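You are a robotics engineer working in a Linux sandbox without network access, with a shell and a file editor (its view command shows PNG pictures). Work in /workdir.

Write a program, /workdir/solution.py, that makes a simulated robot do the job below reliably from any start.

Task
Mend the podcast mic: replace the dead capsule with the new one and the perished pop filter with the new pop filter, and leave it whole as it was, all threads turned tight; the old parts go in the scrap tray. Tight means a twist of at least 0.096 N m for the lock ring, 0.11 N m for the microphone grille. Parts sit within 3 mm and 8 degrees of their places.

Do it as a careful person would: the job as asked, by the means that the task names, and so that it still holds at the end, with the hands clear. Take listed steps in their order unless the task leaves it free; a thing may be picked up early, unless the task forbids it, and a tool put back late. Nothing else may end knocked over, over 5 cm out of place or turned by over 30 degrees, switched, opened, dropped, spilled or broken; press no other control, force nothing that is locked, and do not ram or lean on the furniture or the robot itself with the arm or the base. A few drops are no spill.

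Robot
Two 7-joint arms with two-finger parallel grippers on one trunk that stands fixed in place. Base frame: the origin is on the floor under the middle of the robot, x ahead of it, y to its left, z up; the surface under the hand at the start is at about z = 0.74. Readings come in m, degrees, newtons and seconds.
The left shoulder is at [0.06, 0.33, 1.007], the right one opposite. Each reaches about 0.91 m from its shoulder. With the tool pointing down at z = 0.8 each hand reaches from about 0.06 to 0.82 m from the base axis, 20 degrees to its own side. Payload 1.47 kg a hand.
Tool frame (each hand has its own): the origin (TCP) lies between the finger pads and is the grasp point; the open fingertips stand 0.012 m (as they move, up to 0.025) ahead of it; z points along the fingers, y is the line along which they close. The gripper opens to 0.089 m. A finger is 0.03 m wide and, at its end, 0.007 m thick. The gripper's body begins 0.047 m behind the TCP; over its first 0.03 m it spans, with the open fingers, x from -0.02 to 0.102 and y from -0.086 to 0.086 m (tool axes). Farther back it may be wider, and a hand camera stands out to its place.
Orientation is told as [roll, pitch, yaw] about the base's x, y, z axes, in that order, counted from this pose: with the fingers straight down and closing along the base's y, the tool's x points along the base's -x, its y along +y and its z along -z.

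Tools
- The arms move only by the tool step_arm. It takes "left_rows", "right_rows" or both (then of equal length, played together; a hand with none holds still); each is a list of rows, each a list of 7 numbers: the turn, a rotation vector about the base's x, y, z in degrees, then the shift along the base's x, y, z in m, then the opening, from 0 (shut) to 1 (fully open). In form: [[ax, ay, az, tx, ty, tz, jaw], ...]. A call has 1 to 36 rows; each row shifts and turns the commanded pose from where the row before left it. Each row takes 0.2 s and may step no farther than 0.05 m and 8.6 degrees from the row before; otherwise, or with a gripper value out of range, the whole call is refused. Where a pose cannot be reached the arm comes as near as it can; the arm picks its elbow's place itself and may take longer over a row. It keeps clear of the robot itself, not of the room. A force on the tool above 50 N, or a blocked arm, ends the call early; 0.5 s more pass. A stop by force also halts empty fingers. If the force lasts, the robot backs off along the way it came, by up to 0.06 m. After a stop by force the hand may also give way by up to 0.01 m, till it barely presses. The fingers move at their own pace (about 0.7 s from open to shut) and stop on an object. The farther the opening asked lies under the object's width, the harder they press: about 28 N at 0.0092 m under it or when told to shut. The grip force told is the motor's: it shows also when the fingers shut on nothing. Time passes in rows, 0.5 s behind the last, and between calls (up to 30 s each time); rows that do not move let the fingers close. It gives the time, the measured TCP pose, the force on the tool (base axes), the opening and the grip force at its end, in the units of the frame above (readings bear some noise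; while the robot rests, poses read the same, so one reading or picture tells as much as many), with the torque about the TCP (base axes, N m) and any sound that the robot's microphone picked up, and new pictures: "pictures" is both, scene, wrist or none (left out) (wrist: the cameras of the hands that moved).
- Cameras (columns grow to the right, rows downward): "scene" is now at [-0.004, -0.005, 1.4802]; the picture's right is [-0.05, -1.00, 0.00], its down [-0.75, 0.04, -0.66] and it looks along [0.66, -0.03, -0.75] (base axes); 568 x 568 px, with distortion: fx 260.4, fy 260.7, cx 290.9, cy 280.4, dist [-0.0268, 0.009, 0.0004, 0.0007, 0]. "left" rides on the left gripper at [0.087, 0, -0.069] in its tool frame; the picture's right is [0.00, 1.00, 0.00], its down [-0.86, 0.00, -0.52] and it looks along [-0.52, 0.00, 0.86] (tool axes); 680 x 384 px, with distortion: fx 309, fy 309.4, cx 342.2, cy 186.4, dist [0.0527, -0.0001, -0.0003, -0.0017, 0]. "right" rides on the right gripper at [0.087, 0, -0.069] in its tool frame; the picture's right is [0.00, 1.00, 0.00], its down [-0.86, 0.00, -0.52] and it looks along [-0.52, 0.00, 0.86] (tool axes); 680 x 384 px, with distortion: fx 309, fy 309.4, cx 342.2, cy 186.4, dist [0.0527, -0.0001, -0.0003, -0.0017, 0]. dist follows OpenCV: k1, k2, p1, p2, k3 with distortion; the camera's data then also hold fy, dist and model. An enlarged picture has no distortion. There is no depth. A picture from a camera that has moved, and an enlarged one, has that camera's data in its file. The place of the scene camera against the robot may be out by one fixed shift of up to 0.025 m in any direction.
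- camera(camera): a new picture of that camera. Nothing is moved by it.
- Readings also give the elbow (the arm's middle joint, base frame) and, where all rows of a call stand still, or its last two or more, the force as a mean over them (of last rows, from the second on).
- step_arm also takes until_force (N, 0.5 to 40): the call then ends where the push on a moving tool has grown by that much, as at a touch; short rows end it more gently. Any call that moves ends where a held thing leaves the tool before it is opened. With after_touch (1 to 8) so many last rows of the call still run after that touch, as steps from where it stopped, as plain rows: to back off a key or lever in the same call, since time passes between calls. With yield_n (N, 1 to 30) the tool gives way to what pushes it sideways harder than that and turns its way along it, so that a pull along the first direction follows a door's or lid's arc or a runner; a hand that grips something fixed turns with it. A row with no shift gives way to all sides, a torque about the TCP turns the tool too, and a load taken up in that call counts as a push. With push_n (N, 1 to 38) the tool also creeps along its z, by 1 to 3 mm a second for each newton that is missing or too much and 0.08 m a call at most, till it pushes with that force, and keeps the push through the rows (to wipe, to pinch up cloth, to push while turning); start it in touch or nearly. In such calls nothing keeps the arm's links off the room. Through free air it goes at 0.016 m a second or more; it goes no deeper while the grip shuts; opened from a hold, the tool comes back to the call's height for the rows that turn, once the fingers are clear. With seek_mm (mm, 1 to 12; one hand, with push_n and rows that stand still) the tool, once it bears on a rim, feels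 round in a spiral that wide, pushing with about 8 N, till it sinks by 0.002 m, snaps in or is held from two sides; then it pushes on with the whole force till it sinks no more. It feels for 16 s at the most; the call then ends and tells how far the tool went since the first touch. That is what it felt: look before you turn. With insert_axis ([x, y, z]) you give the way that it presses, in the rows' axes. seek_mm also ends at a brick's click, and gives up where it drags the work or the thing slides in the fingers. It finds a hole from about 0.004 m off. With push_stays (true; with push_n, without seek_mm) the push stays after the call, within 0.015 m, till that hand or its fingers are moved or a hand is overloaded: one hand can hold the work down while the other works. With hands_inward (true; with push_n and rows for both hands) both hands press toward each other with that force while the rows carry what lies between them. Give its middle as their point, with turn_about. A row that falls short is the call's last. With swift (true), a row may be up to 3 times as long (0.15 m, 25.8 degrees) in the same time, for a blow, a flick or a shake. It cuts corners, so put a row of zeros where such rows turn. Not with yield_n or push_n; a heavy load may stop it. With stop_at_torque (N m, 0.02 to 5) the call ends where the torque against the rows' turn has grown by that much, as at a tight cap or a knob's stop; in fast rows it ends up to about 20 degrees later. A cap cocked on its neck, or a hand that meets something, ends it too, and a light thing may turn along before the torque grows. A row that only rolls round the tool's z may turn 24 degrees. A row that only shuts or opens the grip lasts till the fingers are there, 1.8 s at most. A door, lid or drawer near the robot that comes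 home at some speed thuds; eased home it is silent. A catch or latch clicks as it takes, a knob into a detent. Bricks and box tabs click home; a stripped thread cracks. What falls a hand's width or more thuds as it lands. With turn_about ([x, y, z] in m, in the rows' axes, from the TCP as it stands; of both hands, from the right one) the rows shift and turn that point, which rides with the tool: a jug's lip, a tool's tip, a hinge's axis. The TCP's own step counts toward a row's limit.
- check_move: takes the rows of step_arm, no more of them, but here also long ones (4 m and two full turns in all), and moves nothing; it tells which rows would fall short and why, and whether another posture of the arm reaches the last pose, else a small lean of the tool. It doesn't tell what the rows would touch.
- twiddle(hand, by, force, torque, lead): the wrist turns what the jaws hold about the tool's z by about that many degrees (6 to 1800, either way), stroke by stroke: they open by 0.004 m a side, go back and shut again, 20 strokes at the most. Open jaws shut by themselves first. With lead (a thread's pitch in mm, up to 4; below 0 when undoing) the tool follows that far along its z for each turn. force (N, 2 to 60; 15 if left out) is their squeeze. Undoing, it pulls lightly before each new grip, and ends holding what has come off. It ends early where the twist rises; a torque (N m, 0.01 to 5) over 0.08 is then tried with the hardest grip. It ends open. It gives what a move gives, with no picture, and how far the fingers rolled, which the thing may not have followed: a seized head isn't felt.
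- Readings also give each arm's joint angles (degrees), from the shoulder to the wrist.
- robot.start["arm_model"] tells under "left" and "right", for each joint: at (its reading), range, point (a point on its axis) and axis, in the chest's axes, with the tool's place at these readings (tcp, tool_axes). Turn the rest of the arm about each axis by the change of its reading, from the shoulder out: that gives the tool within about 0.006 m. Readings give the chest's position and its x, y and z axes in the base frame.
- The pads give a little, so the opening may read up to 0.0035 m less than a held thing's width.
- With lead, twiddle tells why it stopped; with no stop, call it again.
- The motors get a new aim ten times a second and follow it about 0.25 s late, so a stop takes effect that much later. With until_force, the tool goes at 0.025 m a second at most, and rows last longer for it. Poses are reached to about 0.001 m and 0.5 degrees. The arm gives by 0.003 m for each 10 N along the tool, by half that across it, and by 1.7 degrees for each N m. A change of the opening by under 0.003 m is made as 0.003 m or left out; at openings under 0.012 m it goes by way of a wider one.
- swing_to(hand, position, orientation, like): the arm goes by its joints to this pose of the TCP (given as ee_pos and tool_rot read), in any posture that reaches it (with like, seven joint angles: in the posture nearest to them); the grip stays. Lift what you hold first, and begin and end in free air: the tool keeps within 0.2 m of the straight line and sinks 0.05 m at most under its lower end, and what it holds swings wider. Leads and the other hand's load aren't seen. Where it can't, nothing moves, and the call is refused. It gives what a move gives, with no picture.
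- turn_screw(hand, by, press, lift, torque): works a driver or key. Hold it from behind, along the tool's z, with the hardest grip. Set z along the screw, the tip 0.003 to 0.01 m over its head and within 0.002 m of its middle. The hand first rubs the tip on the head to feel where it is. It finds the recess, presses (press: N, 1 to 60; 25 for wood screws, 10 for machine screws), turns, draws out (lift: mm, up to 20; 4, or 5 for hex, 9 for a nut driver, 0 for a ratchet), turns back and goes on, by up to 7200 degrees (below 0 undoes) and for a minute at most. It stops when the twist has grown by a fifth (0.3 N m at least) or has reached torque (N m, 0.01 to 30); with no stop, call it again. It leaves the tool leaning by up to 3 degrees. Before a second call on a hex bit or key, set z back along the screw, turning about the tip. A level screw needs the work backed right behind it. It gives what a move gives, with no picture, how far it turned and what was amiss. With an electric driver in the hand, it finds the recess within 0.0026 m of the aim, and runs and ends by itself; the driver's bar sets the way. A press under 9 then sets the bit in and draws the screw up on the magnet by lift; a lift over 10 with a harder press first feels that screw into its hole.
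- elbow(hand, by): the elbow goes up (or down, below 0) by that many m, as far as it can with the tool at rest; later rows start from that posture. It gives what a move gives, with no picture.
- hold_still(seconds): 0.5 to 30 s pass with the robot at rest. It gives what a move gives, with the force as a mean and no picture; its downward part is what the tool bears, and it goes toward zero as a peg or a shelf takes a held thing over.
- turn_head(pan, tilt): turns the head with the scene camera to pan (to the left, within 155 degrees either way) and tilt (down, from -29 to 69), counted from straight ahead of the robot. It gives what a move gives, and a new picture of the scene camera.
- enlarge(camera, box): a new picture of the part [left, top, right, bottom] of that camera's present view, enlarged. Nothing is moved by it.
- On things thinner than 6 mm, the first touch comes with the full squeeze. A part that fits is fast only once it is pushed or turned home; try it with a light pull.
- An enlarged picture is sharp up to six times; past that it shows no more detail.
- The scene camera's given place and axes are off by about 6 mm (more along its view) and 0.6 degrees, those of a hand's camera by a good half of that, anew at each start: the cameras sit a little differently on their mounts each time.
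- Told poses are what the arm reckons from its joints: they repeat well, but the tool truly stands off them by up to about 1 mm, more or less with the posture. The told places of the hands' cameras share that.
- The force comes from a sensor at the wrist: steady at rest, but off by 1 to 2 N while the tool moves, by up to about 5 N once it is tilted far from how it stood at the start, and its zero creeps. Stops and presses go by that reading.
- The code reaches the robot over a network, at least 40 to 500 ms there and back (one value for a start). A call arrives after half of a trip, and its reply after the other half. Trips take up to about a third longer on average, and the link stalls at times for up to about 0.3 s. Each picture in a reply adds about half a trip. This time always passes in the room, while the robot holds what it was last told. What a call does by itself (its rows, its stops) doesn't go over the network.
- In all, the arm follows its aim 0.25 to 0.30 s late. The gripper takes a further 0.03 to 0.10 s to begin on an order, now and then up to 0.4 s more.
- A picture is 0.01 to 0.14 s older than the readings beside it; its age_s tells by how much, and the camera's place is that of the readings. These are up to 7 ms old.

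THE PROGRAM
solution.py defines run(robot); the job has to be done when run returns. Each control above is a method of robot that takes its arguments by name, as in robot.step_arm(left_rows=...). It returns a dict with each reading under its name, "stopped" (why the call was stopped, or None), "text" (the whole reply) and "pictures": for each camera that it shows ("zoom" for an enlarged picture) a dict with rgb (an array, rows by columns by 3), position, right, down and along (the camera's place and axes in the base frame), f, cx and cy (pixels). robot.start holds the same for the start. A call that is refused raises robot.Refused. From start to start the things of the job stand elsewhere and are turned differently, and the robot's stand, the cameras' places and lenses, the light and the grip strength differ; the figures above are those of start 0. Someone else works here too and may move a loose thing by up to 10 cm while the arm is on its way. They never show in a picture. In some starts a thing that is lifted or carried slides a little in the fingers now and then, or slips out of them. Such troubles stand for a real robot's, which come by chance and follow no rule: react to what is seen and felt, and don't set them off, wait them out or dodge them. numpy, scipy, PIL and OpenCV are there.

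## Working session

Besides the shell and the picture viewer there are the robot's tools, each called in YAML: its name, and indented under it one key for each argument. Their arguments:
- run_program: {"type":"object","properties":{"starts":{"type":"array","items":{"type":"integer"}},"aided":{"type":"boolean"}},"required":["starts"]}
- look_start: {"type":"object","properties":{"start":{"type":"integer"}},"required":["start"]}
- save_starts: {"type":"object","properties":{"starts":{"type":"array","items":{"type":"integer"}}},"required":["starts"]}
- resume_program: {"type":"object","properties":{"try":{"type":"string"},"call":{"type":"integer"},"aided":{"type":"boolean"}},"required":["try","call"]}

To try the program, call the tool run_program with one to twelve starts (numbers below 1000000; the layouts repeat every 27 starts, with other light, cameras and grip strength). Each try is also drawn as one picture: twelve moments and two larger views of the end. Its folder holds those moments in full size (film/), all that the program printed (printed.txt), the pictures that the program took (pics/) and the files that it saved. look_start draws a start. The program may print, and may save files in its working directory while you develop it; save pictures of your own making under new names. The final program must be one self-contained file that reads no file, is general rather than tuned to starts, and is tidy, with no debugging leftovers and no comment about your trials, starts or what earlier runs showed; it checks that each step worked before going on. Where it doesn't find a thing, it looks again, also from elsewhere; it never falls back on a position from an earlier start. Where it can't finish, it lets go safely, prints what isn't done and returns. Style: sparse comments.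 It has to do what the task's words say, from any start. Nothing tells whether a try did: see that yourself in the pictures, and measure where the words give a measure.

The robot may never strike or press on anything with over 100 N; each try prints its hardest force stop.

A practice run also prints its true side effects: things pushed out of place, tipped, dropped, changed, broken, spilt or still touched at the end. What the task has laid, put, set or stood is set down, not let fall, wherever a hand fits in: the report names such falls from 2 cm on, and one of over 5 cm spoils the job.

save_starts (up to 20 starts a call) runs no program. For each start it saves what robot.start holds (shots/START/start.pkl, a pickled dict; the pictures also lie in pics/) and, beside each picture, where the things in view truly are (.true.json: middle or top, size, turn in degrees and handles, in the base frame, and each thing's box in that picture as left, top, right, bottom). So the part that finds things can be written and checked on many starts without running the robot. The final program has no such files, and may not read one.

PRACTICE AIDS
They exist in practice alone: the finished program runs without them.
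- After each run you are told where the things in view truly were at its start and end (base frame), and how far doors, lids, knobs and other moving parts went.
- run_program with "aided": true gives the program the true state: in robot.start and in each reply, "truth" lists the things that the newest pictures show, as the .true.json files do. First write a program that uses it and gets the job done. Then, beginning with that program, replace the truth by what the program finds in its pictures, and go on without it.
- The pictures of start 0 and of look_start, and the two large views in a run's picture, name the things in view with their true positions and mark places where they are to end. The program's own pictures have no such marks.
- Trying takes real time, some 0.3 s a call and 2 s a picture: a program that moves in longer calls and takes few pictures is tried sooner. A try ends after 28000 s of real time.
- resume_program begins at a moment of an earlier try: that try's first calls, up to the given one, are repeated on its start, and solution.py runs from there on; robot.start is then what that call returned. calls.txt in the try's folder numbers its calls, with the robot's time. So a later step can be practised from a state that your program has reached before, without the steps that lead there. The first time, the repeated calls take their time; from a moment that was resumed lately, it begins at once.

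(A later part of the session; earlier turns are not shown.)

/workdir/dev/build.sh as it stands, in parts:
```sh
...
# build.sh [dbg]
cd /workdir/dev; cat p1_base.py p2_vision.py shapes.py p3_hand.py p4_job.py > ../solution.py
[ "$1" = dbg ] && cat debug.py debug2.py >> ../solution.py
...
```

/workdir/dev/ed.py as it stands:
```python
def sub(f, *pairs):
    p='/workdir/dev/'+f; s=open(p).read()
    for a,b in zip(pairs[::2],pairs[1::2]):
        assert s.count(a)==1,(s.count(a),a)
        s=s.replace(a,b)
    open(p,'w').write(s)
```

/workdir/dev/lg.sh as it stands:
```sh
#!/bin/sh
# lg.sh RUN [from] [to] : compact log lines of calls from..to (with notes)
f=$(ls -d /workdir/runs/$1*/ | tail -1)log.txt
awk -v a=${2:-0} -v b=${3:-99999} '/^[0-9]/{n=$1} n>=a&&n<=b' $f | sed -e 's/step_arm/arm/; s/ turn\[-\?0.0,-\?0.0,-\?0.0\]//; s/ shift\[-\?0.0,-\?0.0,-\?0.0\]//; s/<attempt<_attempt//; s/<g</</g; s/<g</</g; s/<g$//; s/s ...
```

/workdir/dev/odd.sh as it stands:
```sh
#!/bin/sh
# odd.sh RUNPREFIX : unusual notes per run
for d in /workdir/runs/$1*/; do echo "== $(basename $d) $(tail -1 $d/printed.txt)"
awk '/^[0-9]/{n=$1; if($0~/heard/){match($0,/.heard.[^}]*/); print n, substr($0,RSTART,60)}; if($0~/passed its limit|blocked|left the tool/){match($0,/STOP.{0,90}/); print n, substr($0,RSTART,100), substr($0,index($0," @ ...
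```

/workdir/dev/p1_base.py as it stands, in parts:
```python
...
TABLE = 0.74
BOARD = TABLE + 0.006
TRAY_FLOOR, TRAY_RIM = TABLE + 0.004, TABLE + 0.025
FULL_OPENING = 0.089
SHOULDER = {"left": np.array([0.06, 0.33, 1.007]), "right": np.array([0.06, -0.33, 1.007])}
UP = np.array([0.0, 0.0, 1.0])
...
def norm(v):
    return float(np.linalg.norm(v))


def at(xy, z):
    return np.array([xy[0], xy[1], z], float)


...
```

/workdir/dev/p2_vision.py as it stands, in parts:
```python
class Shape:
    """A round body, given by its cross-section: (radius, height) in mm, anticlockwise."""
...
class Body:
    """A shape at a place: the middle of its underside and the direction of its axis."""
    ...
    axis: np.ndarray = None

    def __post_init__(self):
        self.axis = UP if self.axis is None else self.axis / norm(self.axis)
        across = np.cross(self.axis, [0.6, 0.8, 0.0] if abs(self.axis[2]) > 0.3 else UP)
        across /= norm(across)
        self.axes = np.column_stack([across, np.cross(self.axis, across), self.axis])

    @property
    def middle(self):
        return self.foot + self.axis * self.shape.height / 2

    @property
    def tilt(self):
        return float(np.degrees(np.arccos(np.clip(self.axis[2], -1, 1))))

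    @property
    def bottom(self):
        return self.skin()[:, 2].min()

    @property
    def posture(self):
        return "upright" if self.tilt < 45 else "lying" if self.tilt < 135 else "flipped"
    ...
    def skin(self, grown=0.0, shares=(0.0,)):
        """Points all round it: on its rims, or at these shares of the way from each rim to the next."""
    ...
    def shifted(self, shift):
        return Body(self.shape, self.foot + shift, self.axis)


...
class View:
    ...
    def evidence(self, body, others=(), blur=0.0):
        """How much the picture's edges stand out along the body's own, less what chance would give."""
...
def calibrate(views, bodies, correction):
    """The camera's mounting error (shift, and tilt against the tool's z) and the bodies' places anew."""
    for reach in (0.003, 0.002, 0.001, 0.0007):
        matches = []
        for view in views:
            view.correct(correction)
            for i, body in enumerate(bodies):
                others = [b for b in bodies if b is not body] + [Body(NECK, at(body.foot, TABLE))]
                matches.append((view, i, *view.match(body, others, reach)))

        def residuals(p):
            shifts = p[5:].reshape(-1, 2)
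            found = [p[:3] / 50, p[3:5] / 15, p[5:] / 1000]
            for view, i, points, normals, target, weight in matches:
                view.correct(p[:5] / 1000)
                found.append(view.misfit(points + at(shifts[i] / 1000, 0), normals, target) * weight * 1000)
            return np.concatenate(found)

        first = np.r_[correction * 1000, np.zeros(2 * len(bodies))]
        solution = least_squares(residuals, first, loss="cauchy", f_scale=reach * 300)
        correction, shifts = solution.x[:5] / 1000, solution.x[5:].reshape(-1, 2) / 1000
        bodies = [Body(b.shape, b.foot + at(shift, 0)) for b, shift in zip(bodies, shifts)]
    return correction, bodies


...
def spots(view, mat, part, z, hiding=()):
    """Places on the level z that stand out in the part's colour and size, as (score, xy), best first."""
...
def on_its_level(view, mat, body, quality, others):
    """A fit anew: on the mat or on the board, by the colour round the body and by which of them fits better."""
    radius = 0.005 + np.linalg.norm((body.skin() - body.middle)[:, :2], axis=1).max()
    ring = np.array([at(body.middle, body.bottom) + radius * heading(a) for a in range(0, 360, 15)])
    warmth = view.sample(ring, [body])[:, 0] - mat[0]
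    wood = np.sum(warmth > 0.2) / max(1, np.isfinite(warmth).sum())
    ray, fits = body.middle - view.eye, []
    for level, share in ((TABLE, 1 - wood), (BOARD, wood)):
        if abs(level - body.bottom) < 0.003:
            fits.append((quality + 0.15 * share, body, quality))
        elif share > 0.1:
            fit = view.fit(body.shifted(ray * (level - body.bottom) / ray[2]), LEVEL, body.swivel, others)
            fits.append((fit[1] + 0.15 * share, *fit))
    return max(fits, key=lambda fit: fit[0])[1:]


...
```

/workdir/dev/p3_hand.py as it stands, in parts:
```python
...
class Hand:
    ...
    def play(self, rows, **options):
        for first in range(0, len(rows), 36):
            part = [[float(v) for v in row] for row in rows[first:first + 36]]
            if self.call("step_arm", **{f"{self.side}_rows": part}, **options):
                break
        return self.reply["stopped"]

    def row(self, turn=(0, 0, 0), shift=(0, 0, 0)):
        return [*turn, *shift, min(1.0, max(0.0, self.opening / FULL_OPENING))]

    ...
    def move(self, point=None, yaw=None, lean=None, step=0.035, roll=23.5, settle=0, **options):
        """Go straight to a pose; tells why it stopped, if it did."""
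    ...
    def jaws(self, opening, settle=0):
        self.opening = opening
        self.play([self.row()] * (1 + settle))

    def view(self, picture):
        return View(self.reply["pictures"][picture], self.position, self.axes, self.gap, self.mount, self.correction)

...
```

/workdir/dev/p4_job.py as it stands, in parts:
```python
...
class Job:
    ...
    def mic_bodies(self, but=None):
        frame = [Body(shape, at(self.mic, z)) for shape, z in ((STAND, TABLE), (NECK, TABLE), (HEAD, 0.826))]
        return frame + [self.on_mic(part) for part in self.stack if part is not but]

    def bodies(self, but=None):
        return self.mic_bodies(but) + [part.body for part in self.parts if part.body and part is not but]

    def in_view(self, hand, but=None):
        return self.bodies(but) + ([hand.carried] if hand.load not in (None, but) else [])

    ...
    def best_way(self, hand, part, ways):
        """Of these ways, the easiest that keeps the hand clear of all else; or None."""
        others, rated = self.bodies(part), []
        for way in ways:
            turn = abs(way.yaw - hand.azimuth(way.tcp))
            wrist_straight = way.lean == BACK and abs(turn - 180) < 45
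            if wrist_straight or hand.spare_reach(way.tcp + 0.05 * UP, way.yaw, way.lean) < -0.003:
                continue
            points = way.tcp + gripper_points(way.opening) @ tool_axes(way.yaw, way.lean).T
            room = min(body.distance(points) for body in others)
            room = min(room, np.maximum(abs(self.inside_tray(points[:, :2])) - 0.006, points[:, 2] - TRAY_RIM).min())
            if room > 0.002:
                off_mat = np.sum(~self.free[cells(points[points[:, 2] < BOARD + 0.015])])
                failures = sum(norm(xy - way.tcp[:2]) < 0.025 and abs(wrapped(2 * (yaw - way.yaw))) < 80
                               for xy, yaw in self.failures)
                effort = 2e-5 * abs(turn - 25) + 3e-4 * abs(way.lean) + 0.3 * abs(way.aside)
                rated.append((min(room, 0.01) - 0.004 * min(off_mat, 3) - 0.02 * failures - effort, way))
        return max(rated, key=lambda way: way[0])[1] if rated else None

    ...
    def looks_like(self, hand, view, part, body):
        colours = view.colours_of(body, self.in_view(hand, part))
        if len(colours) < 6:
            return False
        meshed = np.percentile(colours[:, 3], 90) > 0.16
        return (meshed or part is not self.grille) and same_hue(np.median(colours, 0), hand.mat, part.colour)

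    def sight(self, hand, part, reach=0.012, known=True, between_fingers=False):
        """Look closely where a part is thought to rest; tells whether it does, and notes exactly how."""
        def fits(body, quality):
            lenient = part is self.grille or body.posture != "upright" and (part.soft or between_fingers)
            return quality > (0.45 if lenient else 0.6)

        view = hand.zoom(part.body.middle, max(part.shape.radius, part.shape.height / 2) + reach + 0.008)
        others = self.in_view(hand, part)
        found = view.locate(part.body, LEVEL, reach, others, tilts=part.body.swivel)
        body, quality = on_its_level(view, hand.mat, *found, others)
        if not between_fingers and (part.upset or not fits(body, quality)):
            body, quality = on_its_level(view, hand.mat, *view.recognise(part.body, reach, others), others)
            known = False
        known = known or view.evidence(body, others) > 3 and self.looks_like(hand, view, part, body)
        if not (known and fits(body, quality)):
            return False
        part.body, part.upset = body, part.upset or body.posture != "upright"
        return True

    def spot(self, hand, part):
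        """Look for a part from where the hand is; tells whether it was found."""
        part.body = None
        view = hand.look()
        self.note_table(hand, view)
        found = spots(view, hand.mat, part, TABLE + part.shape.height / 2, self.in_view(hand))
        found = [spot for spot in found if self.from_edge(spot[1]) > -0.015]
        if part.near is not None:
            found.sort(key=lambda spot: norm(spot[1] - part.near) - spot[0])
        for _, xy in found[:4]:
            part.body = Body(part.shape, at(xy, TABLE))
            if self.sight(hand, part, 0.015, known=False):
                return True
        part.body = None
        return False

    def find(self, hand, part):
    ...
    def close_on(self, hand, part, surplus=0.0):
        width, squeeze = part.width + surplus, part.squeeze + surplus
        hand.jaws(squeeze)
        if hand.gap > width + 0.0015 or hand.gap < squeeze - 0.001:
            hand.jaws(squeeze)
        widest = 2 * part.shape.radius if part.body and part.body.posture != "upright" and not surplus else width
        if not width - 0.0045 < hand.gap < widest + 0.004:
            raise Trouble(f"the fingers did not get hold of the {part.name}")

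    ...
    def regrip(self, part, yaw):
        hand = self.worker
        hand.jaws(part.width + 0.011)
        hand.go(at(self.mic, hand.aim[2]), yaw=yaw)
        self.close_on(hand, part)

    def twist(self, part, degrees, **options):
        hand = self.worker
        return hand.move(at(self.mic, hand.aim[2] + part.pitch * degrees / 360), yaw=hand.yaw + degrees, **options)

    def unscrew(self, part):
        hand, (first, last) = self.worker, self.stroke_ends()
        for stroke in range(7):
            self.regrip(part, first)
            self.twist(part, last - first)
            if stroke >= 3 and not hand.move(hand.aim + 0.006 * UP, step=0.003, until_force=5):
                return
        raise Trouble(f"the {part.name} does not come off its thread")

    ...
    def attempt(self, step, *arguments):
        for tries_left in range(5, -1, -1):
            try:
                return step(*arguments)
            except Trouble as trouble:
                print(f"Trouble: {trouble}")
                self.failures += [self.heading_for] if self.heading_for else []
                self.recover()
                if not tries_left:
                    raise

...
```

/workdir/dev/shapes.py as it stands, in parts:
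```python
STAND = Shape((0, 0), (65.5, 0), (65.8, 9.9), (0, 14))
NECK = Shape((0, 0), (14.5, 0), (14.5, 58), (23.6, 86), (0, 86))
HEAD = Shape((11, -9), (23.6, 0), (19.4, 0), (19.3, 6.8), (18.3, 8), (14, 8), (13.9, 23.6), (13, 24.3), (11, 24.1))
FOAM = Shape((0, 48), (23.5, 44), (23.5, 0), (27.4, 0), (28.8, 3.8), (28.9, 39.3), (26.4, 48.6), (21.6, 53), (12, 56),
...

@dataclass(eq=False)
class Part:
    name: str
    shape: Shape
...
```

```bash
cd /workdir/dev; W=190 ./odd.sh 065 | grep -v "thud" | cut -c1-190 | sed 's/(left hand)//; s/(right hand)//; s/; the commanded pose is now the mea[sure ]*//'; grep -h "^# MIC" ../runs/065_start6/log.txt | awk '{print $9,$10}' | uniq -c | tr '\n' ' '
```

```text
== 065_start1 t 1056 calls 584 cpu 59
38 # INSPECT foam windshield False held [0.0, -0.1, 33.4] err[-0.3, 1.1, -3.7] tilt0 q0.83 d[4.1, -0.5, 3.2] t8.2 | col[0.34, -0.72, -1.03, 0.03] n115 True
43 STOP stopped in row 17 : the held thing left the tool@_iplay<move<lower<set_down<park<g
115 # DROP resonator cap [0.6604, 0.2313, 0.8382]
117 # !! park raised the resonator cap slipped out of the fingers
144 # DROP lock ring [0.6182, 0.0983, 0.9171]
201 # DROP damping ring [0.5557, -0.0258, 0.9123]
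203 # !! park raised the damping ring slipped out of the fingers
217 # DROP dead capsule [0.618, 0.0978, 0.9111]
272 # DROP damping ring [0.5565, -0.0279, 0.9121]
274 # !! go_over_mic raised the damping ring slipped out of the fingers
354 # SIGHT resonator cap False lying 85 [0.7611, 0.1795, 0.7535] err[99.1, -52.5, 8.5] tilt0 q0.78 d[8.2, -3.0, 0.0] t90.0 | REC lying q0.68 e0.9
413 # DROP new pop filter [0.5862, -0.034, 0.9184]
419 # !! inspect raised the new pop filter slipped out of the fingers
424 # SIGHT new pop filter True upright 0 [0.586, -0.0335, 0.749] err[-0.0, 0.5, 0.0] tilt0 q0.41 d[0.2, -0.0, 9.2] t1.4 | col[0.11, 0.01, 0.12, 0.07] n63 False | q0.98 d[-2.0, -0.5, 0.0] t0
494 # DROP foam windshield [0.6182, 0.0977, 0.9334]
505 # !! inspect raised the foam windshield slipped out of the fingers
505 # !! park raised the foam windshield slipped out of the fingers
523 STOP stopped in row 17 : the held thing left the tool@_iplay<move<lower<set_down<park<g
533 STOP stopped in row 1 : the held thing left the tool@_iplay<jaws<close_on<pick<fetch<put_on
538 # DROP foam windshield [0.6181, 0.0976, 0.9328]
546 # !! inspect raised the foam windshield slipped out of the fingers
== 065_start6 t 1221 calls 614 cpu 65
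232 # DROP damping ring [0.6372, 0.0983, 0.9247]
246 # DROP damping ring [0.6358, 0.0983, 0.9176]
248 # !! park raised the damping ring slipped out of the fingers
385 STOP stopped in row 1 : the held thing left the tool@_iplay<jaws<close_on<pick<fetch<put_on
413 STOP stopped in row 1 : the held thing left the tool@_iplay<jaws<close_on<pick<fetch<put_on
436 # DROP grille [0.6361, 0.0981, 0.9317]
531 # DROP foam windshield [0.6933, 0.2057, 0.9337]
536 # !! inspect raised the foam windshield slipped out of the fingers
541 # SIGHT foam windshield True lying -89 [0.8077, 0.157, 0.7689] err[-1.3, 0.0, -0.1] tilt90 q0.44 d[0.9, -0.1, 12.2] t1.7 | col[0.11, 0.01, -0.1, 0.04] n76 False | q0.39 d[-2.4, 1.7, 0.0]
549 STOP stopped in row 3 : the held thing left the tool@_iplay<move<go<pick<fetch<put_on
553 # INSPECT foam windshield False held [-10.6, 28.5, 9.9] err[-1.6, -0.6, -0.5] tilt90 
579 # INSPECT foam windshield False held [-22.1, -0.9, 19.3] err[-0.0, 0.2, 0.7] tilt65 
584 STOP stopped in row 19 : the held thing left the tool@_iplay<move<lower<set_down<park<g
608 STOP stopped in row 31 : the held thing left the tool@_iplay<move<lower<insert<put_on<attempt
== 065_start9 t 1331 calls 765 cpu 169
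43 STOP stopped in row 17 : the held thing left the tool@_iplay<move<lower<set_down<park<g
91 # DROP perished pop filter [0.5638, 0.0264, 0.9228]
96 # !! inspect raised the perished pop filter slipped out of the fingers
96 # !! park raised the perished pop filter slipped out of the fingers
195 # DROP dead capsule [0.6622, 0.1679, 0.8461]
226 STOP stopped in row 1 : the held thing left the tool@_iplay<jaws<close_on<pick<fetch<scrap
250 # DROP new capsule [0.6351, -0.1803, 0.9165]
252 # !! go_over_mic raised the new capsule slipped out of the fingers
269 # DROP new capsule [0.6659, -0.0059, 0.8876]
271 # !! park raised the new capsule slipped out of the fingers
293 # INSPECT new capsule False held [26.5, 0.0, 31.8] err[-0.7, 1.0, 9.4] tilt76 
310 # SIGHT new capsule False lying 150 [0.5781, 0.0771, 0.7532] err[0.1, 0.1, 0.2] tilt99 q0.85 d[-0.2, 0.4, 0.0] t99.0 | REC lying q0.72 e1.8
312 # SIGHT new capsule False upright 0 [0.573, 0.081, 0.7588] err[-5.0, 4.0, 5.9] tilt99 q0.62 d[7.5, -4.8, 0.0] t0.0 | REC lying q0.68 e2.0
332 # INSPECT new capsule False held [-33.4, -1.4, 31.0] err[-0.8, -1.1, 0.5] tilt74 
355 # DROP new capsule [0.5349, 0.0332, 0.8372]
357 # !! go_over_mic raised the new capsule slipped out of the fingers
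378 # INSPECT new capsule False held [15.0, 0.0, 5.0] err[0.1, -0.3, 0.2] tilt120 
407 # INSPECT new capsule False held [-33.0, -0.1, 30.9] err[-0.3, -2.1, 0.8] tilt74 
504 # SIGHT resonator cap False upright 0 [0.6952, -0.0389, 0.7453] err[-96.8, 44.1, 0.3] tilt0 q0.10 d[12.9, -11.2, 0.0] t0.0 | REC upright q0.10 e-0.9
613 # DROP foam windshield [0.6132, -0.0009, 0.933]
618 # !! inspect raised the foam windshield slipped out of the fingers
623 # SIGHT foam windshield True upright 0 [0.6146, -0.0008, 0.7685] err[-0.4, -0.8, 0.5] tilt0 q0.52 d[-2.6, -0.4, 12.1] t5.2 | col[0.1, 0.01, -0.15, 0.07] n52 False | q0.99 d[-0.4, -0.9, 0
636 # DROP foam windshield [0.5737, -0.1082, 0.9324]
643 # !! inspect raised the foam windshield slipped out of the fingers
653 STOP stopped in row 4 : the held thing left the tool@_iplay<move<pull_off<take_off<put_on<attempt
659 # INSPECT foam windshield False held [0.0, -0.1, 32.8] err[-0.5, -0.2, -3.1] tilt1 q0.86 d[4.1, -0.7, 7.2] t8.5 | col[0.35, -0.86, -0.72, 0.02] n113 True
672 # DROP foam windshield [0.7086, -0.1464, 0.8173]
678 # !! inspect raised the foam windshield slipped out of the fingers
683 # SIGHT foam windshield True upright 0 [0.7085, -0.1455, 0.7685] err[-0.5, -0.5, 0.5] tilt0 q0.51 d[-0.4, -0.1, 7.9] t0.8 | col[0.1, 0.01, -0.08, 0.05] n72 False | q0.99 d[-2.5, 1.5, 0.0
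689 STOP stopped in row 1 : the held thing left the tool@_iplay<jaws<close_on<pick<fetch<put_on
694 # !! inspect raised the foam windshield slipped out of the fingers
699 # SIGHT foam windshield True lying -14 [0.6808, -0.1115, 0.7689] err[-0.2, 0.5, -0.1] tilt90 q0.47 d[1.7, 0.3, 8.3] t3.4 | col[0.1, 0.01, -0.06, 0.06] n74 False | q0.40 d[-0.2, 0.7, 0.0]
710 # DROP foam windshield [0.6688, -0.1084, 0.9428]
715 # INSPECT foam windshield False held [-16.0, -0.0, 8.5] err[-76.9, 224.0, 165.8] tilt0 
720 # SIGHT foam windshield False lying -147 [0.5817, 0.0719, 0.7689] err[-77.3, 224.9, 0.9] tilt0 q0.14 d[12.1, -10.8, 0.0] t90.0 | REC upright q0.14 e-0.6
733 STOP stopped in row 3 : the held thing left the tool@_iplay<move<go<pick<fetch<put_on
736 # DROP foam windshield [0.6583, -0.1537, 0.9341]
742 # !! inspect raised the foam windshield slipped out of the fingers
747 # SIGHT foam windshield True upright 0 [0.6587, -0.1528, 0.7685] err[-0.3, 0.2, 0.5] tilt0 q0.52 d[1.6, 0.2, 10.0] t3.3 | col[0.1, 0.01, -0.14, 0.06] n70 False | q0.96 d[-1.3, 0.2, 0.0] 
755 STOP stopped in row 1 : the held thing left the tool@_iplay<jaws<close_on<pick<fetch<put_on
761 # !! inspect raised the foam windshield slipped out of the fingers
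     21 yaw -100.0       3 yaw -64.0 
```

```bash
cd /workdir/dev; f(){ W=400 ./lg.sh $1 $2 $3 | sed -E 's/ j\[[-0-9,]*\]//; s/_iplay<//; s/; the commanded pose[^@]*//; s/EXTRA \{.(left|right) hand out of reach[^@]*//' | cut -c1-${4:-215}; }; f 065_start9 683 696; echo ...; f 065_start9 754 762; echo; f 065_start6 383 402
```

```text
683 1186.3 enlarge R box=[252,59,437,164] pic177 @zoom<sight<spot<find<trace
# SIGHT foam windshield True upright 0 [0.7085, -0.1455, 0.7685] err[-0.5, -0.5, 0.5] tilt0 q0.51 d[-0.4, -0.1, 7.9] t0.8 | col[0.1, 0.01, -0.08, 0.05] n72 False | q0.99 d[-2.5, 1.5, 0.0] t0.0 | REC upright q0.99 e7
684 1191.8 arm R n6 turn[-0.2,-0.1,-9.9] shift[3.2,1.7,-163.1] jaw0.0738 -> p[0.7088,-0.145,0.838] r[0.0,0.0,-9.3] F[0.2,0.7,0.3] M[-0.14,0.04,-0.01] gap0.0734 g0.1 @move<go<fly<travel<pick
685 1193.4 arm R n2 shift[-0.1,-0.2,-19.4] jaw0.0738 until_force=6 -> p[0.7086,-0.1457,0.818] r[-0.1,0.0,-9.2] F[0.0,0.6,0.2] M[-0.14,0.02,-0.01] gap0.0734 g0.0 @move<go<fly<travel<pick
686 1193.4 enlarge R box=[170,115,532,319] pic178 @zoom<sight<pick<fetch<put_on
# SIGHT foam windshield True upright 0 [0.7092, -0.1461, 0.7685] err[0.2, -1.1, 0.5] tilt0 q0.99 d[0.7, -0.6, 0.0] t0.0 | REC upright q0.99 e8.1 | col[0.35, -1.08, -0.64, 0.01] n206 True
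687 1199.3 arm R n12 shift[0.6,-0.6,-50.0] jaw0.0738 until_force=5 -> p[0.7088,-0.1461,0.7676] r[-0.1,0.1,-9.2] F[-0.1,0.5,0.3] M[-0.11,-0.01,-0.01] gap0.0734 g0.0 @move<lower<pick<fetch<put_on
688 1199.3 enlarge R box=[140,142,568,384] pic179 @zoom<sight<pick<fetch<put_on
# SIGHT foam windshield True upright 0 [0.7084, -0.146, 0.7685] err[-0.6, -1.0, 0.5] tilt0 q0.97 d[-0.7, 0.1, 0.0] t0.0
689 1201.4 arm R n1 jaw0.0554 -> p[0.7089,-0.1462,0.7674] r[0.0,0.0,-9.2] F[0.1,0.5,0.2] M[-0.12,0.03,-0.01] gap0.0558 g0.1 STOP row 1 (right hand): the held thing left the tool@jaws<close_on<pick<fetch<put
690 1203.2 arm R n3 shift[0.0,0.0,20.0] jaw0.0554 -> p[0.7087,-0.1459,0.7876] r[0.0,-0.1,-9.2] F[0.0,0.7,0.1] M[-0.14,0.01,-0.01] gap0.0605 g2.5 @move<go<pick<fetch<put_on
691 1205.2 arm R n6 shift[0.0,0.0,144.5] jaw0.0554 -> p[0.7084,-0.1462,0.9315] r[0.0,0.0,-9.1] F[-0.2,0.6,-0.3] M[-0.13,-0.02,-0.01] gap0.0561 g1.0 @move<go<fly<travel<go_over_mic
692 1207.6 arm R n6 turn[0.0,0.0,17.5] shift[-135.2,38.5,0.2] jaw0.0554 -> p[0.574,-0.1079,0.9324] r[-0.1,0.1,8.4] F[0.1,0.3,0.8] M[-0.08,0.02,-0.01] gap0.0561 g0.2 EXTRA {'heard': 'thud'} @move<go<fly<travel<go_ove
693 1207.6 enlarge R box=[171,22,523,221] pic180 @zoom<go_over_mic<put_on
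# MIC [0.5749, -0.1074] true [0.574, -0.108, 0.795] yaw -65.0 q0.80 d[1.2, 0.2, 0.0] t0.0
694 1207.6 enlarge R box=[65,59,641,384] pic181 @zoom<inspect<put_on
# !! inspect raised the foam windshield slipped out of the fingers
695 1209.5 arm R n1 jaw0.0681 -> p[0.5736,-0.108,0.9322] r[-0.2,0.2,8.4] F[0.1,0.6,0.3] M[-0.13,0.03,-0.01] gap0.068 g0.1 @jaws<recover<_attempt2
696 1210.6 arm R n2 turn[0.1,-0.1,-0.0] shift[0.0,0.0,-2.4] jaw0.0681 -> p[0.5737,-0.108,0.9299] r[-0.2,0.2,8.4] F[-0.2,0.7,0.4] M[-0.15,-0.02,-0.01] gap0.068 g0.0 @move<recover<_attempt2
...
754 1314.2 enlarge R box=[142,144,566,384] pic199 @zoom<sight<pick<fetch<put_on
# SIGHT foam windshield True upright 0 [0.6592, -0.153, 0.7685] err[0.2, 0.0, 0.5] tilt0 q0.97 d[0.5, -0.1, 0.0] t0.0
755 1316.5 arm R n1 jaw0.0554 -> p[0.6589,-0.1527,0.7683] r[-0.1,0.1,171.5] F[-0.5,0.4,0.6] M[-0.1,-0.07,0.0] gap0.0561 g0.0 STOP row 1 (right hand): the held thing left the tool@jaws<close_on<pick<fetch<put_o
756 1318.4 arm R n3 shift[0.0,0.0,20.0] jaw0.0554 -> p[0.6591,-0.1529,0.7877] r[-0.1,0.1,171.5] F[-0.3,0.6,0.4] M[-0.12,-0.04,0.0] gap0.0561 g1.1 @move<go<pick<fetch<put_on
757 1320.3 arm R n6 shift[0.0,0.0,145.3] jaw0.0554 -> p[0.6588,-0.1528,0.933] r[-0.1,0.0,171.5] F[-0.1,0.5,0.2] M[-0.1,-0.01,0.0] gap0.0558 g1.1 @move<go<fly<travel<go_over_mic
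758 1323.0 arm R n10 turn[-0.0,0.0,190.0] jaw0.0554 -> p[0.659,-0.1529,0.9335] r[0.0,-0.1,1.5] F[-0.2,0.3,0.2] M[-0.08,-0.01,0.01] gap0.0558 g1.1 @move<go<fly<travel<go_over_mic
759 1324.9 arm R n5 turn[-0.0,0.0,6.9] shift[-84.9,44.9,0.0] jaw0.0554 -> p[0.5739,-0.1085,0.9323] r[-0.3,0.0,8.4] F[-0.1,0.6,0.0] M[-0.11,-0.01,0.01] gap0.0551 g0.0 @move<go<fly<travel<go_over_mic
760 1324.9 enlarge R box=[172,22,524,221] pic200 @zoom<go_over_mic<put_on
# MIC [0.5739, -0.108] true [0.574, -0.108, 0.795] yaw -65.0 q0.91 d[0.1, -0.2, 0.0] t0.0
761 1324.9 enlarge R box=[68,61,639,384] pic201 @zoom<inspect<put_on
# !! inspect raised the foam windshield slipped out of the fingers
762 1326.8 arm R n1 jaw0.0671 -> p[0.5741,-0.1083,0.9328] r[-0.2,0.0,8.4] F[-0.1,0.5,0.2] M[-0.1,0.0,0.01] gap0.0673 g0.1 @jaws<recover<_attempt2

383 745.6 enlarge L box=[212,180,478,331] pic111 @zoom<sight<pick<fetch<put_on
# SIGHT new pop filter True upright 0 [0.5882, -0.1291, 0.749] err[-0.8, -0.1, 0.0] tilt0 q0.98 d[-0.3, -0.1, 0.0] t0.0
384 747.7 arm L n1 jaw0.0346 -> p[0.5886,-0.129,0.7692] r[-0.1,0.0,23.8] F[-0.2,-0.2,0.4] M[0.04,-0.02,-0.01] gap0.0334 g5.9 @jaws<close_on<pick<fetch<put_on
385 748.6 arm L n1 jaw0.0346 -> p[0.5886,-0.129,0.7691] r[-0.1,0.0,23.8] F[0.0,0.0,0.2] M[0.01,0.01,-0.01] gap0.035 g1.3 STOP row 1 (left hand): the held thing left the tool@jaws<close_on<pick<fetch<put_on
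386 750.1 arm L n3 shift[0.0,0.0,20.0] jaw0.0346 -> p[0.5887,-0.129,0.7889] r[-0.1,0.0,23.8] F[-0.1,0.0,0.2] M[0.0,-0.01,-0.01] gap0.035 g1.2 @move<go<pick<fetch<put_on
387 752.2 arm L n5 shift[-3.0,2.6,129.0] jaw0.0346 -> p[0.5862,-0.126,0.9189] r[-0.2,0.0,23.9] F[-0.1,0.2,0.3] M[-0.03,-0.01,0.0] gap0.035 g0.1 @move<go<fly<travel<go_over_mic
388 755.0 arm L n9 turn[0.0,0.0,-31.0] shift[50.4,224.2,6.9] jaw0.0346 -> p[0.6359,0.0983,0.9248] r[-0.3,-0.1,-6.9] F[-0.1,-0.2,-0.1] M[0.05,-0.01,0.0] gap0.0353 g0.8 @move<go<fly<travel<go_over_mic
389 755.0 enlarge L box=[164,20,524,223] pic112 @zoom<go_over_mic<put_on
# MIC [0.6362, 0.0979] true [0.637, 0.098, 0.795] yaw -100.0 q0.90 d[0.5, 0.2, 0.0] t0.0
390 755.0 enlarge L box=[177,151,512,340] pic113 @zoom<inspect<put_on
# INSPECT new pop filter True held [0.4, 0.0, 30.5] err[-0.5, 0.2, -0.7] tilt0 q0.87 d[-0.1, 0.0, 3.6] t0.6 | col[-0.34, 0.46, -0.91, 0.01] n66 True
391 757.9 arm L n2 shift[0.6,0.1,0.0] jaw0.0346 -> p[0.6367,0.0985,0.9251] r[-0.3,-0.1,-6.9] F[-0.3,-0.1,0.2] M[0.02,-0.04,0.0] gap0.035 g0.5 @move<go<insert<put_on<attempt
392 761.6 arm L n17 shift[0.0,0.0,-31.5] jaw0.0346 until_force=3 -> p[0.6374,0.0977,0.9045] r[-0.3,0.0,-6.9] F[-0.3,0.0,0.3] M[0.01,-0.04,-0.01] gap0.0357 g1.8 STOP row 14 (left hand): the force on the tool changed 
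393 763.3 arm L n7 turn[0.3,-0.0,-0.0] shift[0.0,0.0,-11.0] jaw0.0346 until_force=3 -> p[0.6365,0.0982,0.9035] r[0.2,0.2,-6.9] F[-0.2,0.0,-0.1] M[0.0,-0.01,-0.01] gap0.0353 g0.7 STOP row 4 (left hand): the force on 
394 765.3 arm L n6 turn[-0.2,-0.2,0.0] shift[0.0,0.0,-10.0] jaw0.0346 until_force=3 -> p[0.6374,0.0977,0.9015] r[0.2,0.2,-6.9] F[-0.2,0.2,0.3] M[-0.01,0.0,-0.01] gap0.0353 g1.3 STOP row 5 (left hand): the force on t
395 766.8 arm L n5 turn[-0.2,-0.2,0.0] shift[0.0,0.0,-8.0] jaw0.0346 until_force=3 -> p[0.6367,0.0976,0.9012] r[-0.1,-0.5,-6.9] F[-0.3,0.0,0.4] M[0.03,0.0,0.0] gap0.0353 g1.0 STOP row 3 (left hand): the force on the
396 766.8 enlarge L box=[179,149,510,337] pic114 @zoom<inspect<recover
# INSPECT new pop filter True held [0.5, 0.0, 37.4] err[0.5, 0.6, -1.2] tilt0 q0.95 d[-0.1, 0.0, -1.9] t0.2 | col[-0.34, 0.46, -0.86, 0.01] n69 True
397 769.4 arm L n4 turn[0.2,0.5,0.0] shift[0.0,0.0,25.3] jaw0.0346 -> p[0.6366,0.0982,0.9267] r[-0.3,-0.1,-6.9] F[-0.1,0.1,0.1] M[0.0,0.0,-0.01] gap0.035 g0.2 @move<go<recover
398 772.3 arm L n9 turn[0.2,0.0,30.9] shift[-54.2,-221.6,-0.3] jaw0.0346 -> p[0.5824,-0.1243,0.926] r[0.4,0.1,23.6] F[-0.2,0.2,0.2] M[-0.01,-0.02,-0.01] gap0.035 g0.4 @move<go<fly<travel<set_down
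399 772.3 camera L pic115 @look<set_down<park<recover<attempt
400 772.3 enlarge L box=[186,143,503,322] pic116 @zoom<inspect<set_down<park
# INSPECT new pop filter True held [0.5, 0.0, 37.4] err[0.8, 0.7, -1.4] tilt1 q0.92 d[-0.0, -0.0, 4.8] t0.7 | col[-0.35, 0.48, -0.78, 0.02] n69 True
401 775.7 arm L n4 turn[-0.1,-0.1,-0.0] shift[6.0,-5.0,-76.6] jaw0.0346 -> p[0.5888,-0.1284,0.8497] r[0.0,0.3,23.6] F[-0.2,0.1,-0.1] M[-0.01,-0.01,-0.01] gap0.035 g0.8 @move<go<set_down<park
402 780.4 arm L n17 turn[0.0,-0.1,0.0] shift[0.0,0.0,-76.1] jaw0.0346 until_force=3 -> p[0.5884,-0.1294,0.7757] r[0.0,0.2,23.5] F[-0.2,0.1,0.4] M[0.01,-0.02,-0.01] gap0.0353 g1.0 STOP row 17 (left hand): the force o
```

```bash
cd /workdir/dev; cat > f.sh <<'EOF'
#!/bin/sh
W=500 /workdir/dev/lg.sh $1 $2 $3 | sed -E 's/ j\[[-0-9,]*\]//; s/_iplay<//; s/; the commanded pose[^@]*//; s/EXTRA \{.(left|right) hand out of reach[^@]*//; s/\((left|right) hand\)//' | cut -c1-${4:-200}
EOF
chmod +x f.sh; ./f.sh 065_start6 436 470 170; grep -h -A3 "STOP.*left the tool.*jaws<close_on" ../runs/06*/log.txt | grep -E "^[0-9]" | sed -E 's/^([0-9]+).*(jaw[0-9.]+).*(gap[0-9.]+ g[0-9.-]+).*@(.{0,30}).*/\1 \2 \3 \4/' | head -40
```

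```text
436 838.3 arm L n6 shift[0.0,0.0,-9.7] jaw0.0390 until_force=6 -> p[0.6361,0.0981,0.9317] r[-0.2,0.0,-7.1] F[0.1,-0.1,0.0] M[0.01,0.02,0.0] gap0.0452 g16.8 @move<lower<in
# DROP grille [0.6361, 0.0981, 0.9317]
437 839.6 arm L n1 jaw0.0572 -> p[0.6361,0.0981,0.9319] r[-0.2,0.0,-7.1] F[-0.1,0.2,0.5] M[-0.04,0.0,0.0] gap0.0574 g0.0 @move<lower<insert<put_on<attempt
438 841.0 arm L n1 jaw0.0390 -> p[0.6361,0.0981,0.9318] r[-0.2,0.0,-7.1] F[0.2,-0.1,0.4] M[0.02,0.03,-0.01] gap0.0391 g0.1 @move<lower<insert<put_on<attempt
439 842.3 arm L n1 jaw0.0511 -> p[0.6361,0.0981,0.9319] r[-0.2,0.0,-7.1] F[0.0,-0.2,0.5] M[0.03,0.01,0.0] gap0.0513 g0.1 @jaws<recover<_attempt2
440 843.6 arm L n2 turn[0.2,-0.0,0.0] shift[0.0,0.0,-11.8] jaw0.0511 -> p[0.6362,0.0982,0.9203] r[0.2,0.2,-7.1] F[-0.1,-0.1,0.3] M[0.01,0.0,-0.01] gap0.0513 g0.0 @move<re
441 845.0 arm L n2 turn[0.0,0.0,0.2] shift[0.1,-0.1,10.0] jaw0.0511 -> p[0.6364,0.0984,0.9308] r[0.2,0.2,-6.6] F[-0.1,0.1,0.1] M[-0.01,0.0,-0.01] gap0.0513 g0.1 @move<go<
442 845.0 enlarge L box=[166,20,519,219] pic128 @zoom<go_over_mic<trace<put_on<attempt
# MIC [0.6362, 0.098] true [0.637, 0.098, 0.795] yaw -100.0 q0.95 d[-0.0, -0.2, 0.0] t0.0
443 845.0 enlarge L box=[189,101,496,275] pic129 @zoom<seen_on_mic<trace<put_on<attempt
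# ONMIC grille 0.0038 err[-0.8, -0.0, -3.5] tilt0 q0.83 d[-0.0, -0.1, 0.8] t0.0 | col[0.11, 0.0, -0.58, 0.22] n224 True
444 848.0 arm L n3 turn[-0.2,-0.1,-0.0] shift[-0.2,-0.3,-0.6] jaw0.0624 -> p[0.6356,0.0972,0.9296] r[0.2,0.2,-6.6] F[-0.2,0.2,0.3] M[-0.03,-0.02,-0.01] gap0.0623 g0.1 @mo
445 848.0 enlarge L box=[167,21,520,221] pic130 @zoom<go_over_mic<pull_off<take_off<put_on
# MIC [0.6361, 0.0979] true [0.637, 0.098, 0.795] yaw -100.0 q0.93 d[-0.1, -0.1, 0.0] t0.0
446 852.3 arm L n13 turn[-0.1,-0.1,0.0] shift[0.2,0.3,-56.8] jaw0.0624 until_force=6 -> p[0.6361,0.098,0.8728] r[0.0,-0.5,-6.6] F[-0.1,-0.1,0.1] M[0.01,0.0,-0.01] gap0.06
447 853.6 arm L n1 jaw0.0560 -> p[0.6358,0.0982,0.8729] r[0.0,-0.5,-6.6] F[-0.2,0.1,0.1] M[-0.02,-0.02,-0.01] gap0.0562 g0.0 @jaws<regrip<unscrew<pull_off<take_off
448 854.8 arm L n1 jaw0.0560 -> p[0.6359,0.0982,0.8729] r[0.0,-0.5,-6.6] F[0.0,0.0,0.2] M[0.01,0.02,-0.01] gap0.0562 g0.0 @move<go<regrip<unscrew<pull_off
449 856.7 arm L n1 jaw0.0390 -> p[0.6358,0.0979,0.8731] r[-0.1,-0.5,-6.6] F[0.0,0.1,0.2] M[-0.04,0.02,-0.01] gap0.0456 g16.6 @jaws<close_on<regrip<unscrew<pull_off
450 860.4 arm L n14 turn[0.0,0.2,305.0] shift[0.1,-0.1,0.8] jaw0.0390 -> p[0.6361,0.0979,0.874] r[0.0,0.1,-62.0] F[0.5,-0.3,0.3] M[-0.03,-0.01,-0.1] gap0.046 g20.0 @move<
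451 861.5 arm L n1 jaw0.0560 -> p[0.6362,0.0979,0.874] r[-0.1,0.1,-61.9] F[-0.3,0.1,0.4] M[0.0,-0.03,-0.01] gap0.0562 g0.0 @jaws<regrip<unscrew<pull_off<take_off
452 865.1 arm L n13 turn[0.0,0.0,-305.0] jaw0.0560 -> p[0.6357,0.0978,0.8741] r[0.0,-0.3,-6.7] F[-0.1,0.1,0.2] M[-0.02,0.0,-0.01] gap0.0562 g0.0 @move<go<regrip<unscrew<p
453 867.0 arm L n1 jaw0.0390 -> p[0.6358,0.0977,0.8742] r[-0.1,-0.3,-6.8] F[-0.2,-0.1,0.1] M[0.0,-0.01,-0.01] gap0.0464 g16.7 @jaws<close_on<regrip<unscrew<pull_off
454 871.3 arm L n14 turn[0.0,0.1,305.0] shift[0.1,0.0,0.8] jaw0.0390 -> p[0.6358,0.0975,0.8748] r[0.1,-0.1,-62.2] F[-1.1,0.6,0.1] M[0.0,-0.02,-0.14] gap0.0464 g18.2 @move
455 872.6 arm L n1 jaw0.0560 -> p[0.6367,0.0978,0.875] r[0.1,-0.1,-61.7] F[-0.3,0.2,0.2] M[-0.03,-0.03,-0.01] gap0.0555 g0.2 @jaws<regrip<unscrew<pull_off<take_off
456 876.2 arm L n13 turn[0.0,0.0,-305.0] jaw0.0560 -> p[0.636,0.0978,0.8745] r[-0.1,0.0,-7.1] F[-0.2,0.0,0.1] M[0.01,-0.01,-0.01] gap0.0555 g0.1 @move<go<regrip<unscrew<p
457 878.1 arm L n1 jaw0.0390 -> p[0.6361,0.0974,0.8748] r[-0.2,0.0,-6.9] F[1.5,-2.7,0.2] M[0.03,0.02,0.0] gap0.046 g16.3 @jaws<close_on<regrip<unscrew<pull_off
458 881.8 arm L n14 turn[0.0,-0.0,305.0] shift[0.0,0.1,0.8] jaw0.0390 -> p[0.6358,0.0974,0.8759] r[-0.2,0.0,-62.0] F[-2.7,-0.1,-0.2] M[0.02,0.0,-0.36] gap0.046 g16.6 @mov
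459 883.6 arm L n1 jaw0.0560 -> p[0.6362,0.0984,0.8759] r[-0.2,0.0,-62.0] F[-0.2,0.0,0.0] M[0.01,-0.03,-0.01] gap0.0559 g0.1 @jaws<regrip<unscrew<pull_off<take_off
460 887.3 arm L n13 turn[0.0,0.0,-305.0] jaw0.0560 -> p[0.6361,0.0985,0.8758] r[-0.2,-0.2,-6.6] F[0.0,0.2,-0.1] M[-0.01,0.01,-0.01] gap0.0559 g0.1 @move<go<regrip<unscrew
461 889.5 arm L n1 jaw0.0390 -> p[0.6359,0.0974,0.876] r[-0.2,-0.2,-6.9] F[-2.4,-1.4,2.0] M[-0.16,-0.02,-0.06] gap0.0452 g16.5 @jaws<close_on<regrip<unscrew<pull_off
462 893.8 arm L n14 turn[0.0,0.0,305.0] shift[0.0,-0.1,0.8] jaw0.0390 -> p[0.6362,0.0981,0.8769] r[0.1,0.0,-61.8] F[-1.0,-0.2,2.1] M[0.02,0.0,-0.03] gap0.0448 g16.6 @move
463 895.4 arm L n3 shift[0.0,0.0,6.0] jaw0.0390 until_force=5 -> p[0.6362,0.0981,0.8769] r[0.1,0.0,-61.8] F[-0.1,-0.1,-0.1] M[0.0,-0.03,-0.01] gap0.0448 g16.6 STOP row 3 
464 896.7 arm L n1 jaw0.0560 -> p[0.6362,0.0981,0.8769] r[0.1,0.0,-61.8] F[-0.3,0.0,0.0] M[0.0,-0.02,-0.01] gap0.0562 g0.1 @jaws<regrip<unscrew<pull_off<take_off
465 900.5 arm L n14 turn[-0.0,0.1,-305.1] shift[-0.1,-0.2,0.0] jaw0.0560 -> p[0.6359,0.0982,0.8768] r[-0.2,-0.2,-7.1] F[-0.5,0.2,0.2] M[-0.03,-0.06,-0.01] gap0.0562 g0.1 
466 902.4 arm L n1 jaw0.0390 -> p[0.6359,0.0978,0.8774] r[-0.3,-0.3,-6.9] F[0.0,0.1,0.1] M[-0.03,0.02,-0.01] gap0.0456 g16.9 @jaws<close_on<regrip<unscrew<pull_off
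467 906.1 arm L n14 turn[0.2,0.1,305.0] shift[0.2,-0.2,0.8] jaw0.0390 -> p[0.6362,0.0972,0.878] r[0.2,-0.1,-62.0] F[0.1,-0.7,-0.2] M[-0.03,0.03,-0.15] gap0.046 g17.3 @mov
468 907.7 arm L n3 shift[0.0,0.0,6.0] jaw0.0390 until_force=5 -> p[0.6362,0.0976,0.8779] r[0.3,0.0,-61.9] F[-0.3,0.0,-0.3] M[0.01,-0.04,-0.01] gap0.046 g16.7 STOP row 3 :
469 909.1 arm L n1 jaw0.0560 -> p[0.6361,0.0973,0.8779] r[0.2,0.0,-61.9] F[-0.1,0.1,0.2] M[-0.01,0.0,-0.01] gap0.0559 g0.1 @jaws<regrip<unscrew<pull_off<take_off
470 912.8 arm L n14 turn[-0.1,0.3,-305.0] shift[-0.1,0.3,0.0] jaw0.0560 -> p[0.6362,0.0976,0.8786] r[-0.3,0.0,-6.9] F[-0.1,-0.5,0.4] M[0.06,-0.01,-0.01] gap0.0559 g0.1 @m
219 jaw0.0346 gap0.0348 g0.1 jaws<close_on<pick<fetch<scrap
220 jaw0.0346 gap0.0352 g0.5 move<go<pick<fetch<scrap<attem
221 jaw0.0346 gap0.0352 g1.5 move<go<fly<travel<set_down<sc
222 jaw0.0346 gap0.0352 g1.6 move<go<fly<travel<set_down<sc
208 jaw0.0346 gap0.0357 g0.1 jaws<close_on<pick<fetch<scrap
209 jaw0.0346 gap0.0357 g1.1 move<go<pick<fetch<scrap<attem
210 jaw0.0346 gap0.0357 g1.1 move<go<fly<travel<set_down<sc
211 jaw0.0346 gap0.0357 g1.0 move<go<fly<travel<set_down<sc
326 jaw0.0346 gap0.0353 g1.0 jaws<close_on<pick<fetch<put_o
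327 jaw0.0346 gap0.0353 g1.5 move<go<pick<fetch<put_on<atte
328 jaw0.0346 gap0.0353 g1.6 move<go<fly<travel<go_over_mic
329 jaw0.0346 gap0.0353 g0.8 move<go<fly<travel<go_over_mic
533 jaw0.0554 gap0.0556 g0.0 _iplay<jaws<close_on<pick<fetc
534 jaw0.0554 gap0.056 g1.0 _iplay<move<go<pick<fetch<put_
535 jaw0.0554 gap0.056 g0.7 _iplay<move<go<fly<travel<go_o
536 jaw0.0554 gap0.056 g1.4 _iplay<move<go<fly<travel<go_o
385 jaw0.0346 gap0.035 g1.3 _iplay<jaws<close_on<pick<fetc
386 jaw0.0346 gap0.035 g1.2 _iplay<move<go<pick<fetch<put_
387 jaw0.0346 gap0.035 g0.1 _iplay<move<go<fly<travel<go_o
388 jaw0.0346 gap0.0353 g0.8 _iplay<move<go<fly<travel<go_o
413 jaw0.0346 gap0.035 g0.1 _iplay<jaws<close_on<pick<fetc
414 jaw0.0346 gap0.0353 g0.8 _iplay<move<go<pick<fetch<put_
415 jaw0.0346 gap0.0353 g0.8 _iplay<move<go<fly<travel<go_o
416 jaw0.0346 gap0.0353 g1.4 _iplay<move<go<fly<travel<go_o
226 jaw0.0346 gap0.0347 g0.0 _iplay<jaws<close_on<pick<fetc
227 jaw0.0346 gap0.0354 g0.8 _iplay<move<go<pick<fetch<scra
228 jaw0.0346 gap0.0354 g0.3 _iplay<move<go<fly<travel<set_
229 jaw0.0346 gap0.0354 g0.4 _iplay<move<go<fly<travel<set_
689 jaw0.0554 gap0.0558 g0.1 _iplay<jaws<close_on<pick<fetc
690 jaw0.0554 gap0.0605 g2.5 _iplay<move<go<pick<fetch<put_
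691 jaw0.0554 gap0.0561 g1.0 _iplay<move<go<fly<travel<go_o
692 jaw0.0554 gap0.0561 g0.2 _iplay<move<go<fly<travel<go_o
755 jaw0.0554 gap0.0561 g0.0 _iplay<jaws<close_on<pick<fetc
756 jaw0.0554 gap0.0561 g1.1 _iplay<move<go<pick<fetch<put_
757 jaw0.0554 gap0.0558 g1.1 _iplay<move<go<fly<travel<go_o
758 jaw0.0554 gap0.0558 g1.1 _iplay<move<go<fly<travel<go_o
```

```bash
cd /workdir/dev; cat > /tmp/e.py <<'EOF'
from ed import sub
sub('p1_base.py',"BOARD = TABLE + 0.006\n","BOARD = TABLE + 0.006\nSTAND_TOP = TABLE + 0.0112\n")
sub('p3_hand.py',"        self.play([self.row()] * (1 + settle))","        return self.play([self.row()] * (1 + settle))")
sub('p4_job.py',
'''        hand.jaws(squeeze)
        if hand.gap > width + 0.0015 or hand.gap < squeeze - 0.001:
            hand.jaws(squeeze)
''','''        for settle in (0, 4, 4):
            if not hand.jaws(squeeze, settle * part.soft) and squeeze - 0.001 < hand.gap < width + 0.0015:
                break
''',
'''        for stroke in range(7):
            self.regrip(part, first)
            self.twist(part, last - first)
            if stroke >= 3 and not hand.move(hand.aim + 0.006 * UP, step=0.003, until_force=5):
                return
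''','''        for stroke, degrees in enumerate([20] * part.upset + [last - first] * 7):
            self.regrip(part, first)
            self.twist(part, degrees)
            if (stroke >= 3 or part.upset) and not hand.move(hand.aim + 0.006 * UP, step=0.003, until_force=5):
                return
''',
'''        known = known or view.evidence(body, others) > 3 and self.looks_like(hand, view, part, body)
        if not (known and fits(body, quality)):
''','''        if not known and view.evidence(body, others) + 10 * max(0, quality - 0.55) > 3:
            known = self.looks_like(hand, view, part, body)
        if not (known and fits(body, quality)):
''',
'''        found = spots(view, hand.mat, part, TABLE + part.shape.height / 2, self.in_view(hand))
''','''        hiding = self.in_view(hand)[part.upset:]  # a part that fell may lie on the stand, the first of these
        found = spots(view, hand.mat, part, TABLE + part.shape.height / 2, hiding)
''',
'''            part.body = Body(part.shape, at(xy, TABLE))
''','''            part.body = Body(part.shape, at(xy, TABLE))
            ray = part.body.middle - view.eye
            raised = part.body.shifted(ray * (STAND_TOP - TABLE) / ray[2])
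            if norm(raised.foot[:2] - self.mic) < STAND.radius:
                part.body = raised
''',
'''        others, rated = self.bodies(part), []
''','''        others, rated = self.bodies(part)[bool(part.body and part.body.on_stand):], []
''',
"for tries_left in range(5, -1, -1):","for tries_left in range(7, -1, -1):")
sub('p2_vision.py',
'''    @property
    def posture(self):
''','''    @property
    def on_stand(self):
        return abs(self.bottom - STAND_TOP) < 0.001

    @property
    def posture(self):
''',
'''    radius = 0.005 + np.linalg.norm((body.skin()''','''    if body.on_stand:
        return body, quality
    radius = 0.005 + np.linalg.norm((body.skin()''')
sub('shapes.py',
'''NECK = Shape((0, 0), (14.5, 0), (14.5, 58), (23.6, 86), (0, 86))
''','''POST = Shape((0, 0), (14.5, 0), (14.5, 58), (0, 58))
NECK = Shape((0, 0), (14.5, 0), (23.6, 28), (0, 28))
''')
sub('shapes.py','''

@dataclass(eq=False)''','''FRAME = (STAND, TABLE), (POST, TABLE), (NECK, 0.798), (HEAD, 0.826)  # with the heights of their undersides


@dataclass(eq=False)''')
sub('p4_job.py',"for shape, z in ((STAND, TABLE), (NECK, TABLE), (HEAD, 0.826))]","for shape, z in FRAME]")
sub('p2_vision.py',"+ [Body(NECK, at(body.foot, TABLE))]","+ [Body(s, at(body.foot, z)) for s, z in FRAME[1:3]]")
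EOF
./py.sh /tmp/e.py && ./build.sh dbg; sed -n '/^CAPSULE/,/^class Part/p' shapes.py; ./py.sh res.py 063_start19
```

```text
1616 ../solution.py
CAPSULE = Shape((0, 0), (9.2, 0), (10.4, 1.2), (10.4, 14.2), (13.7, 14.2), (13.8, 16.3), (10.5, 16.6), (10.5, 36.3),
                (8.8, 37.7), (8.3, 37.7), (8.3, 37.6), (0, 37.6), lying=99)
FRAME = (STAND, TABLE), (POST, TABLE), (NECK, 0.798), (HEAD, 0.826)  # with the heights of their undersides


@dataclass(eq=False)
class Part:
{2: ('get_ready', []), 30: ('take_off', ['foam windshield']), 47: ('take_off', ['grille']), 81: ('take_off', ['perished pop filter']), 100: ('take_off', ['resonator cap']), 117: ('take_off', ['lock ring']), 150: ('take_off', ['damping ring']), 166: ('take_off', ['dead capsule']), 182: ('scrap', ['dead capsule']), 200: ('scrap', ['perished pop filter']), 218: ('put_on', ['new capsule']), 238: ('put_on', ['damping ring']), 255: ('put_on', ['lock ring']), 290: ('put_on', ['resonator cap']), 309: ('put_on', ['new pop filter']), 329: ('put_on', ['grille']), 366: ('put_on', ['foam windshield'])}
```

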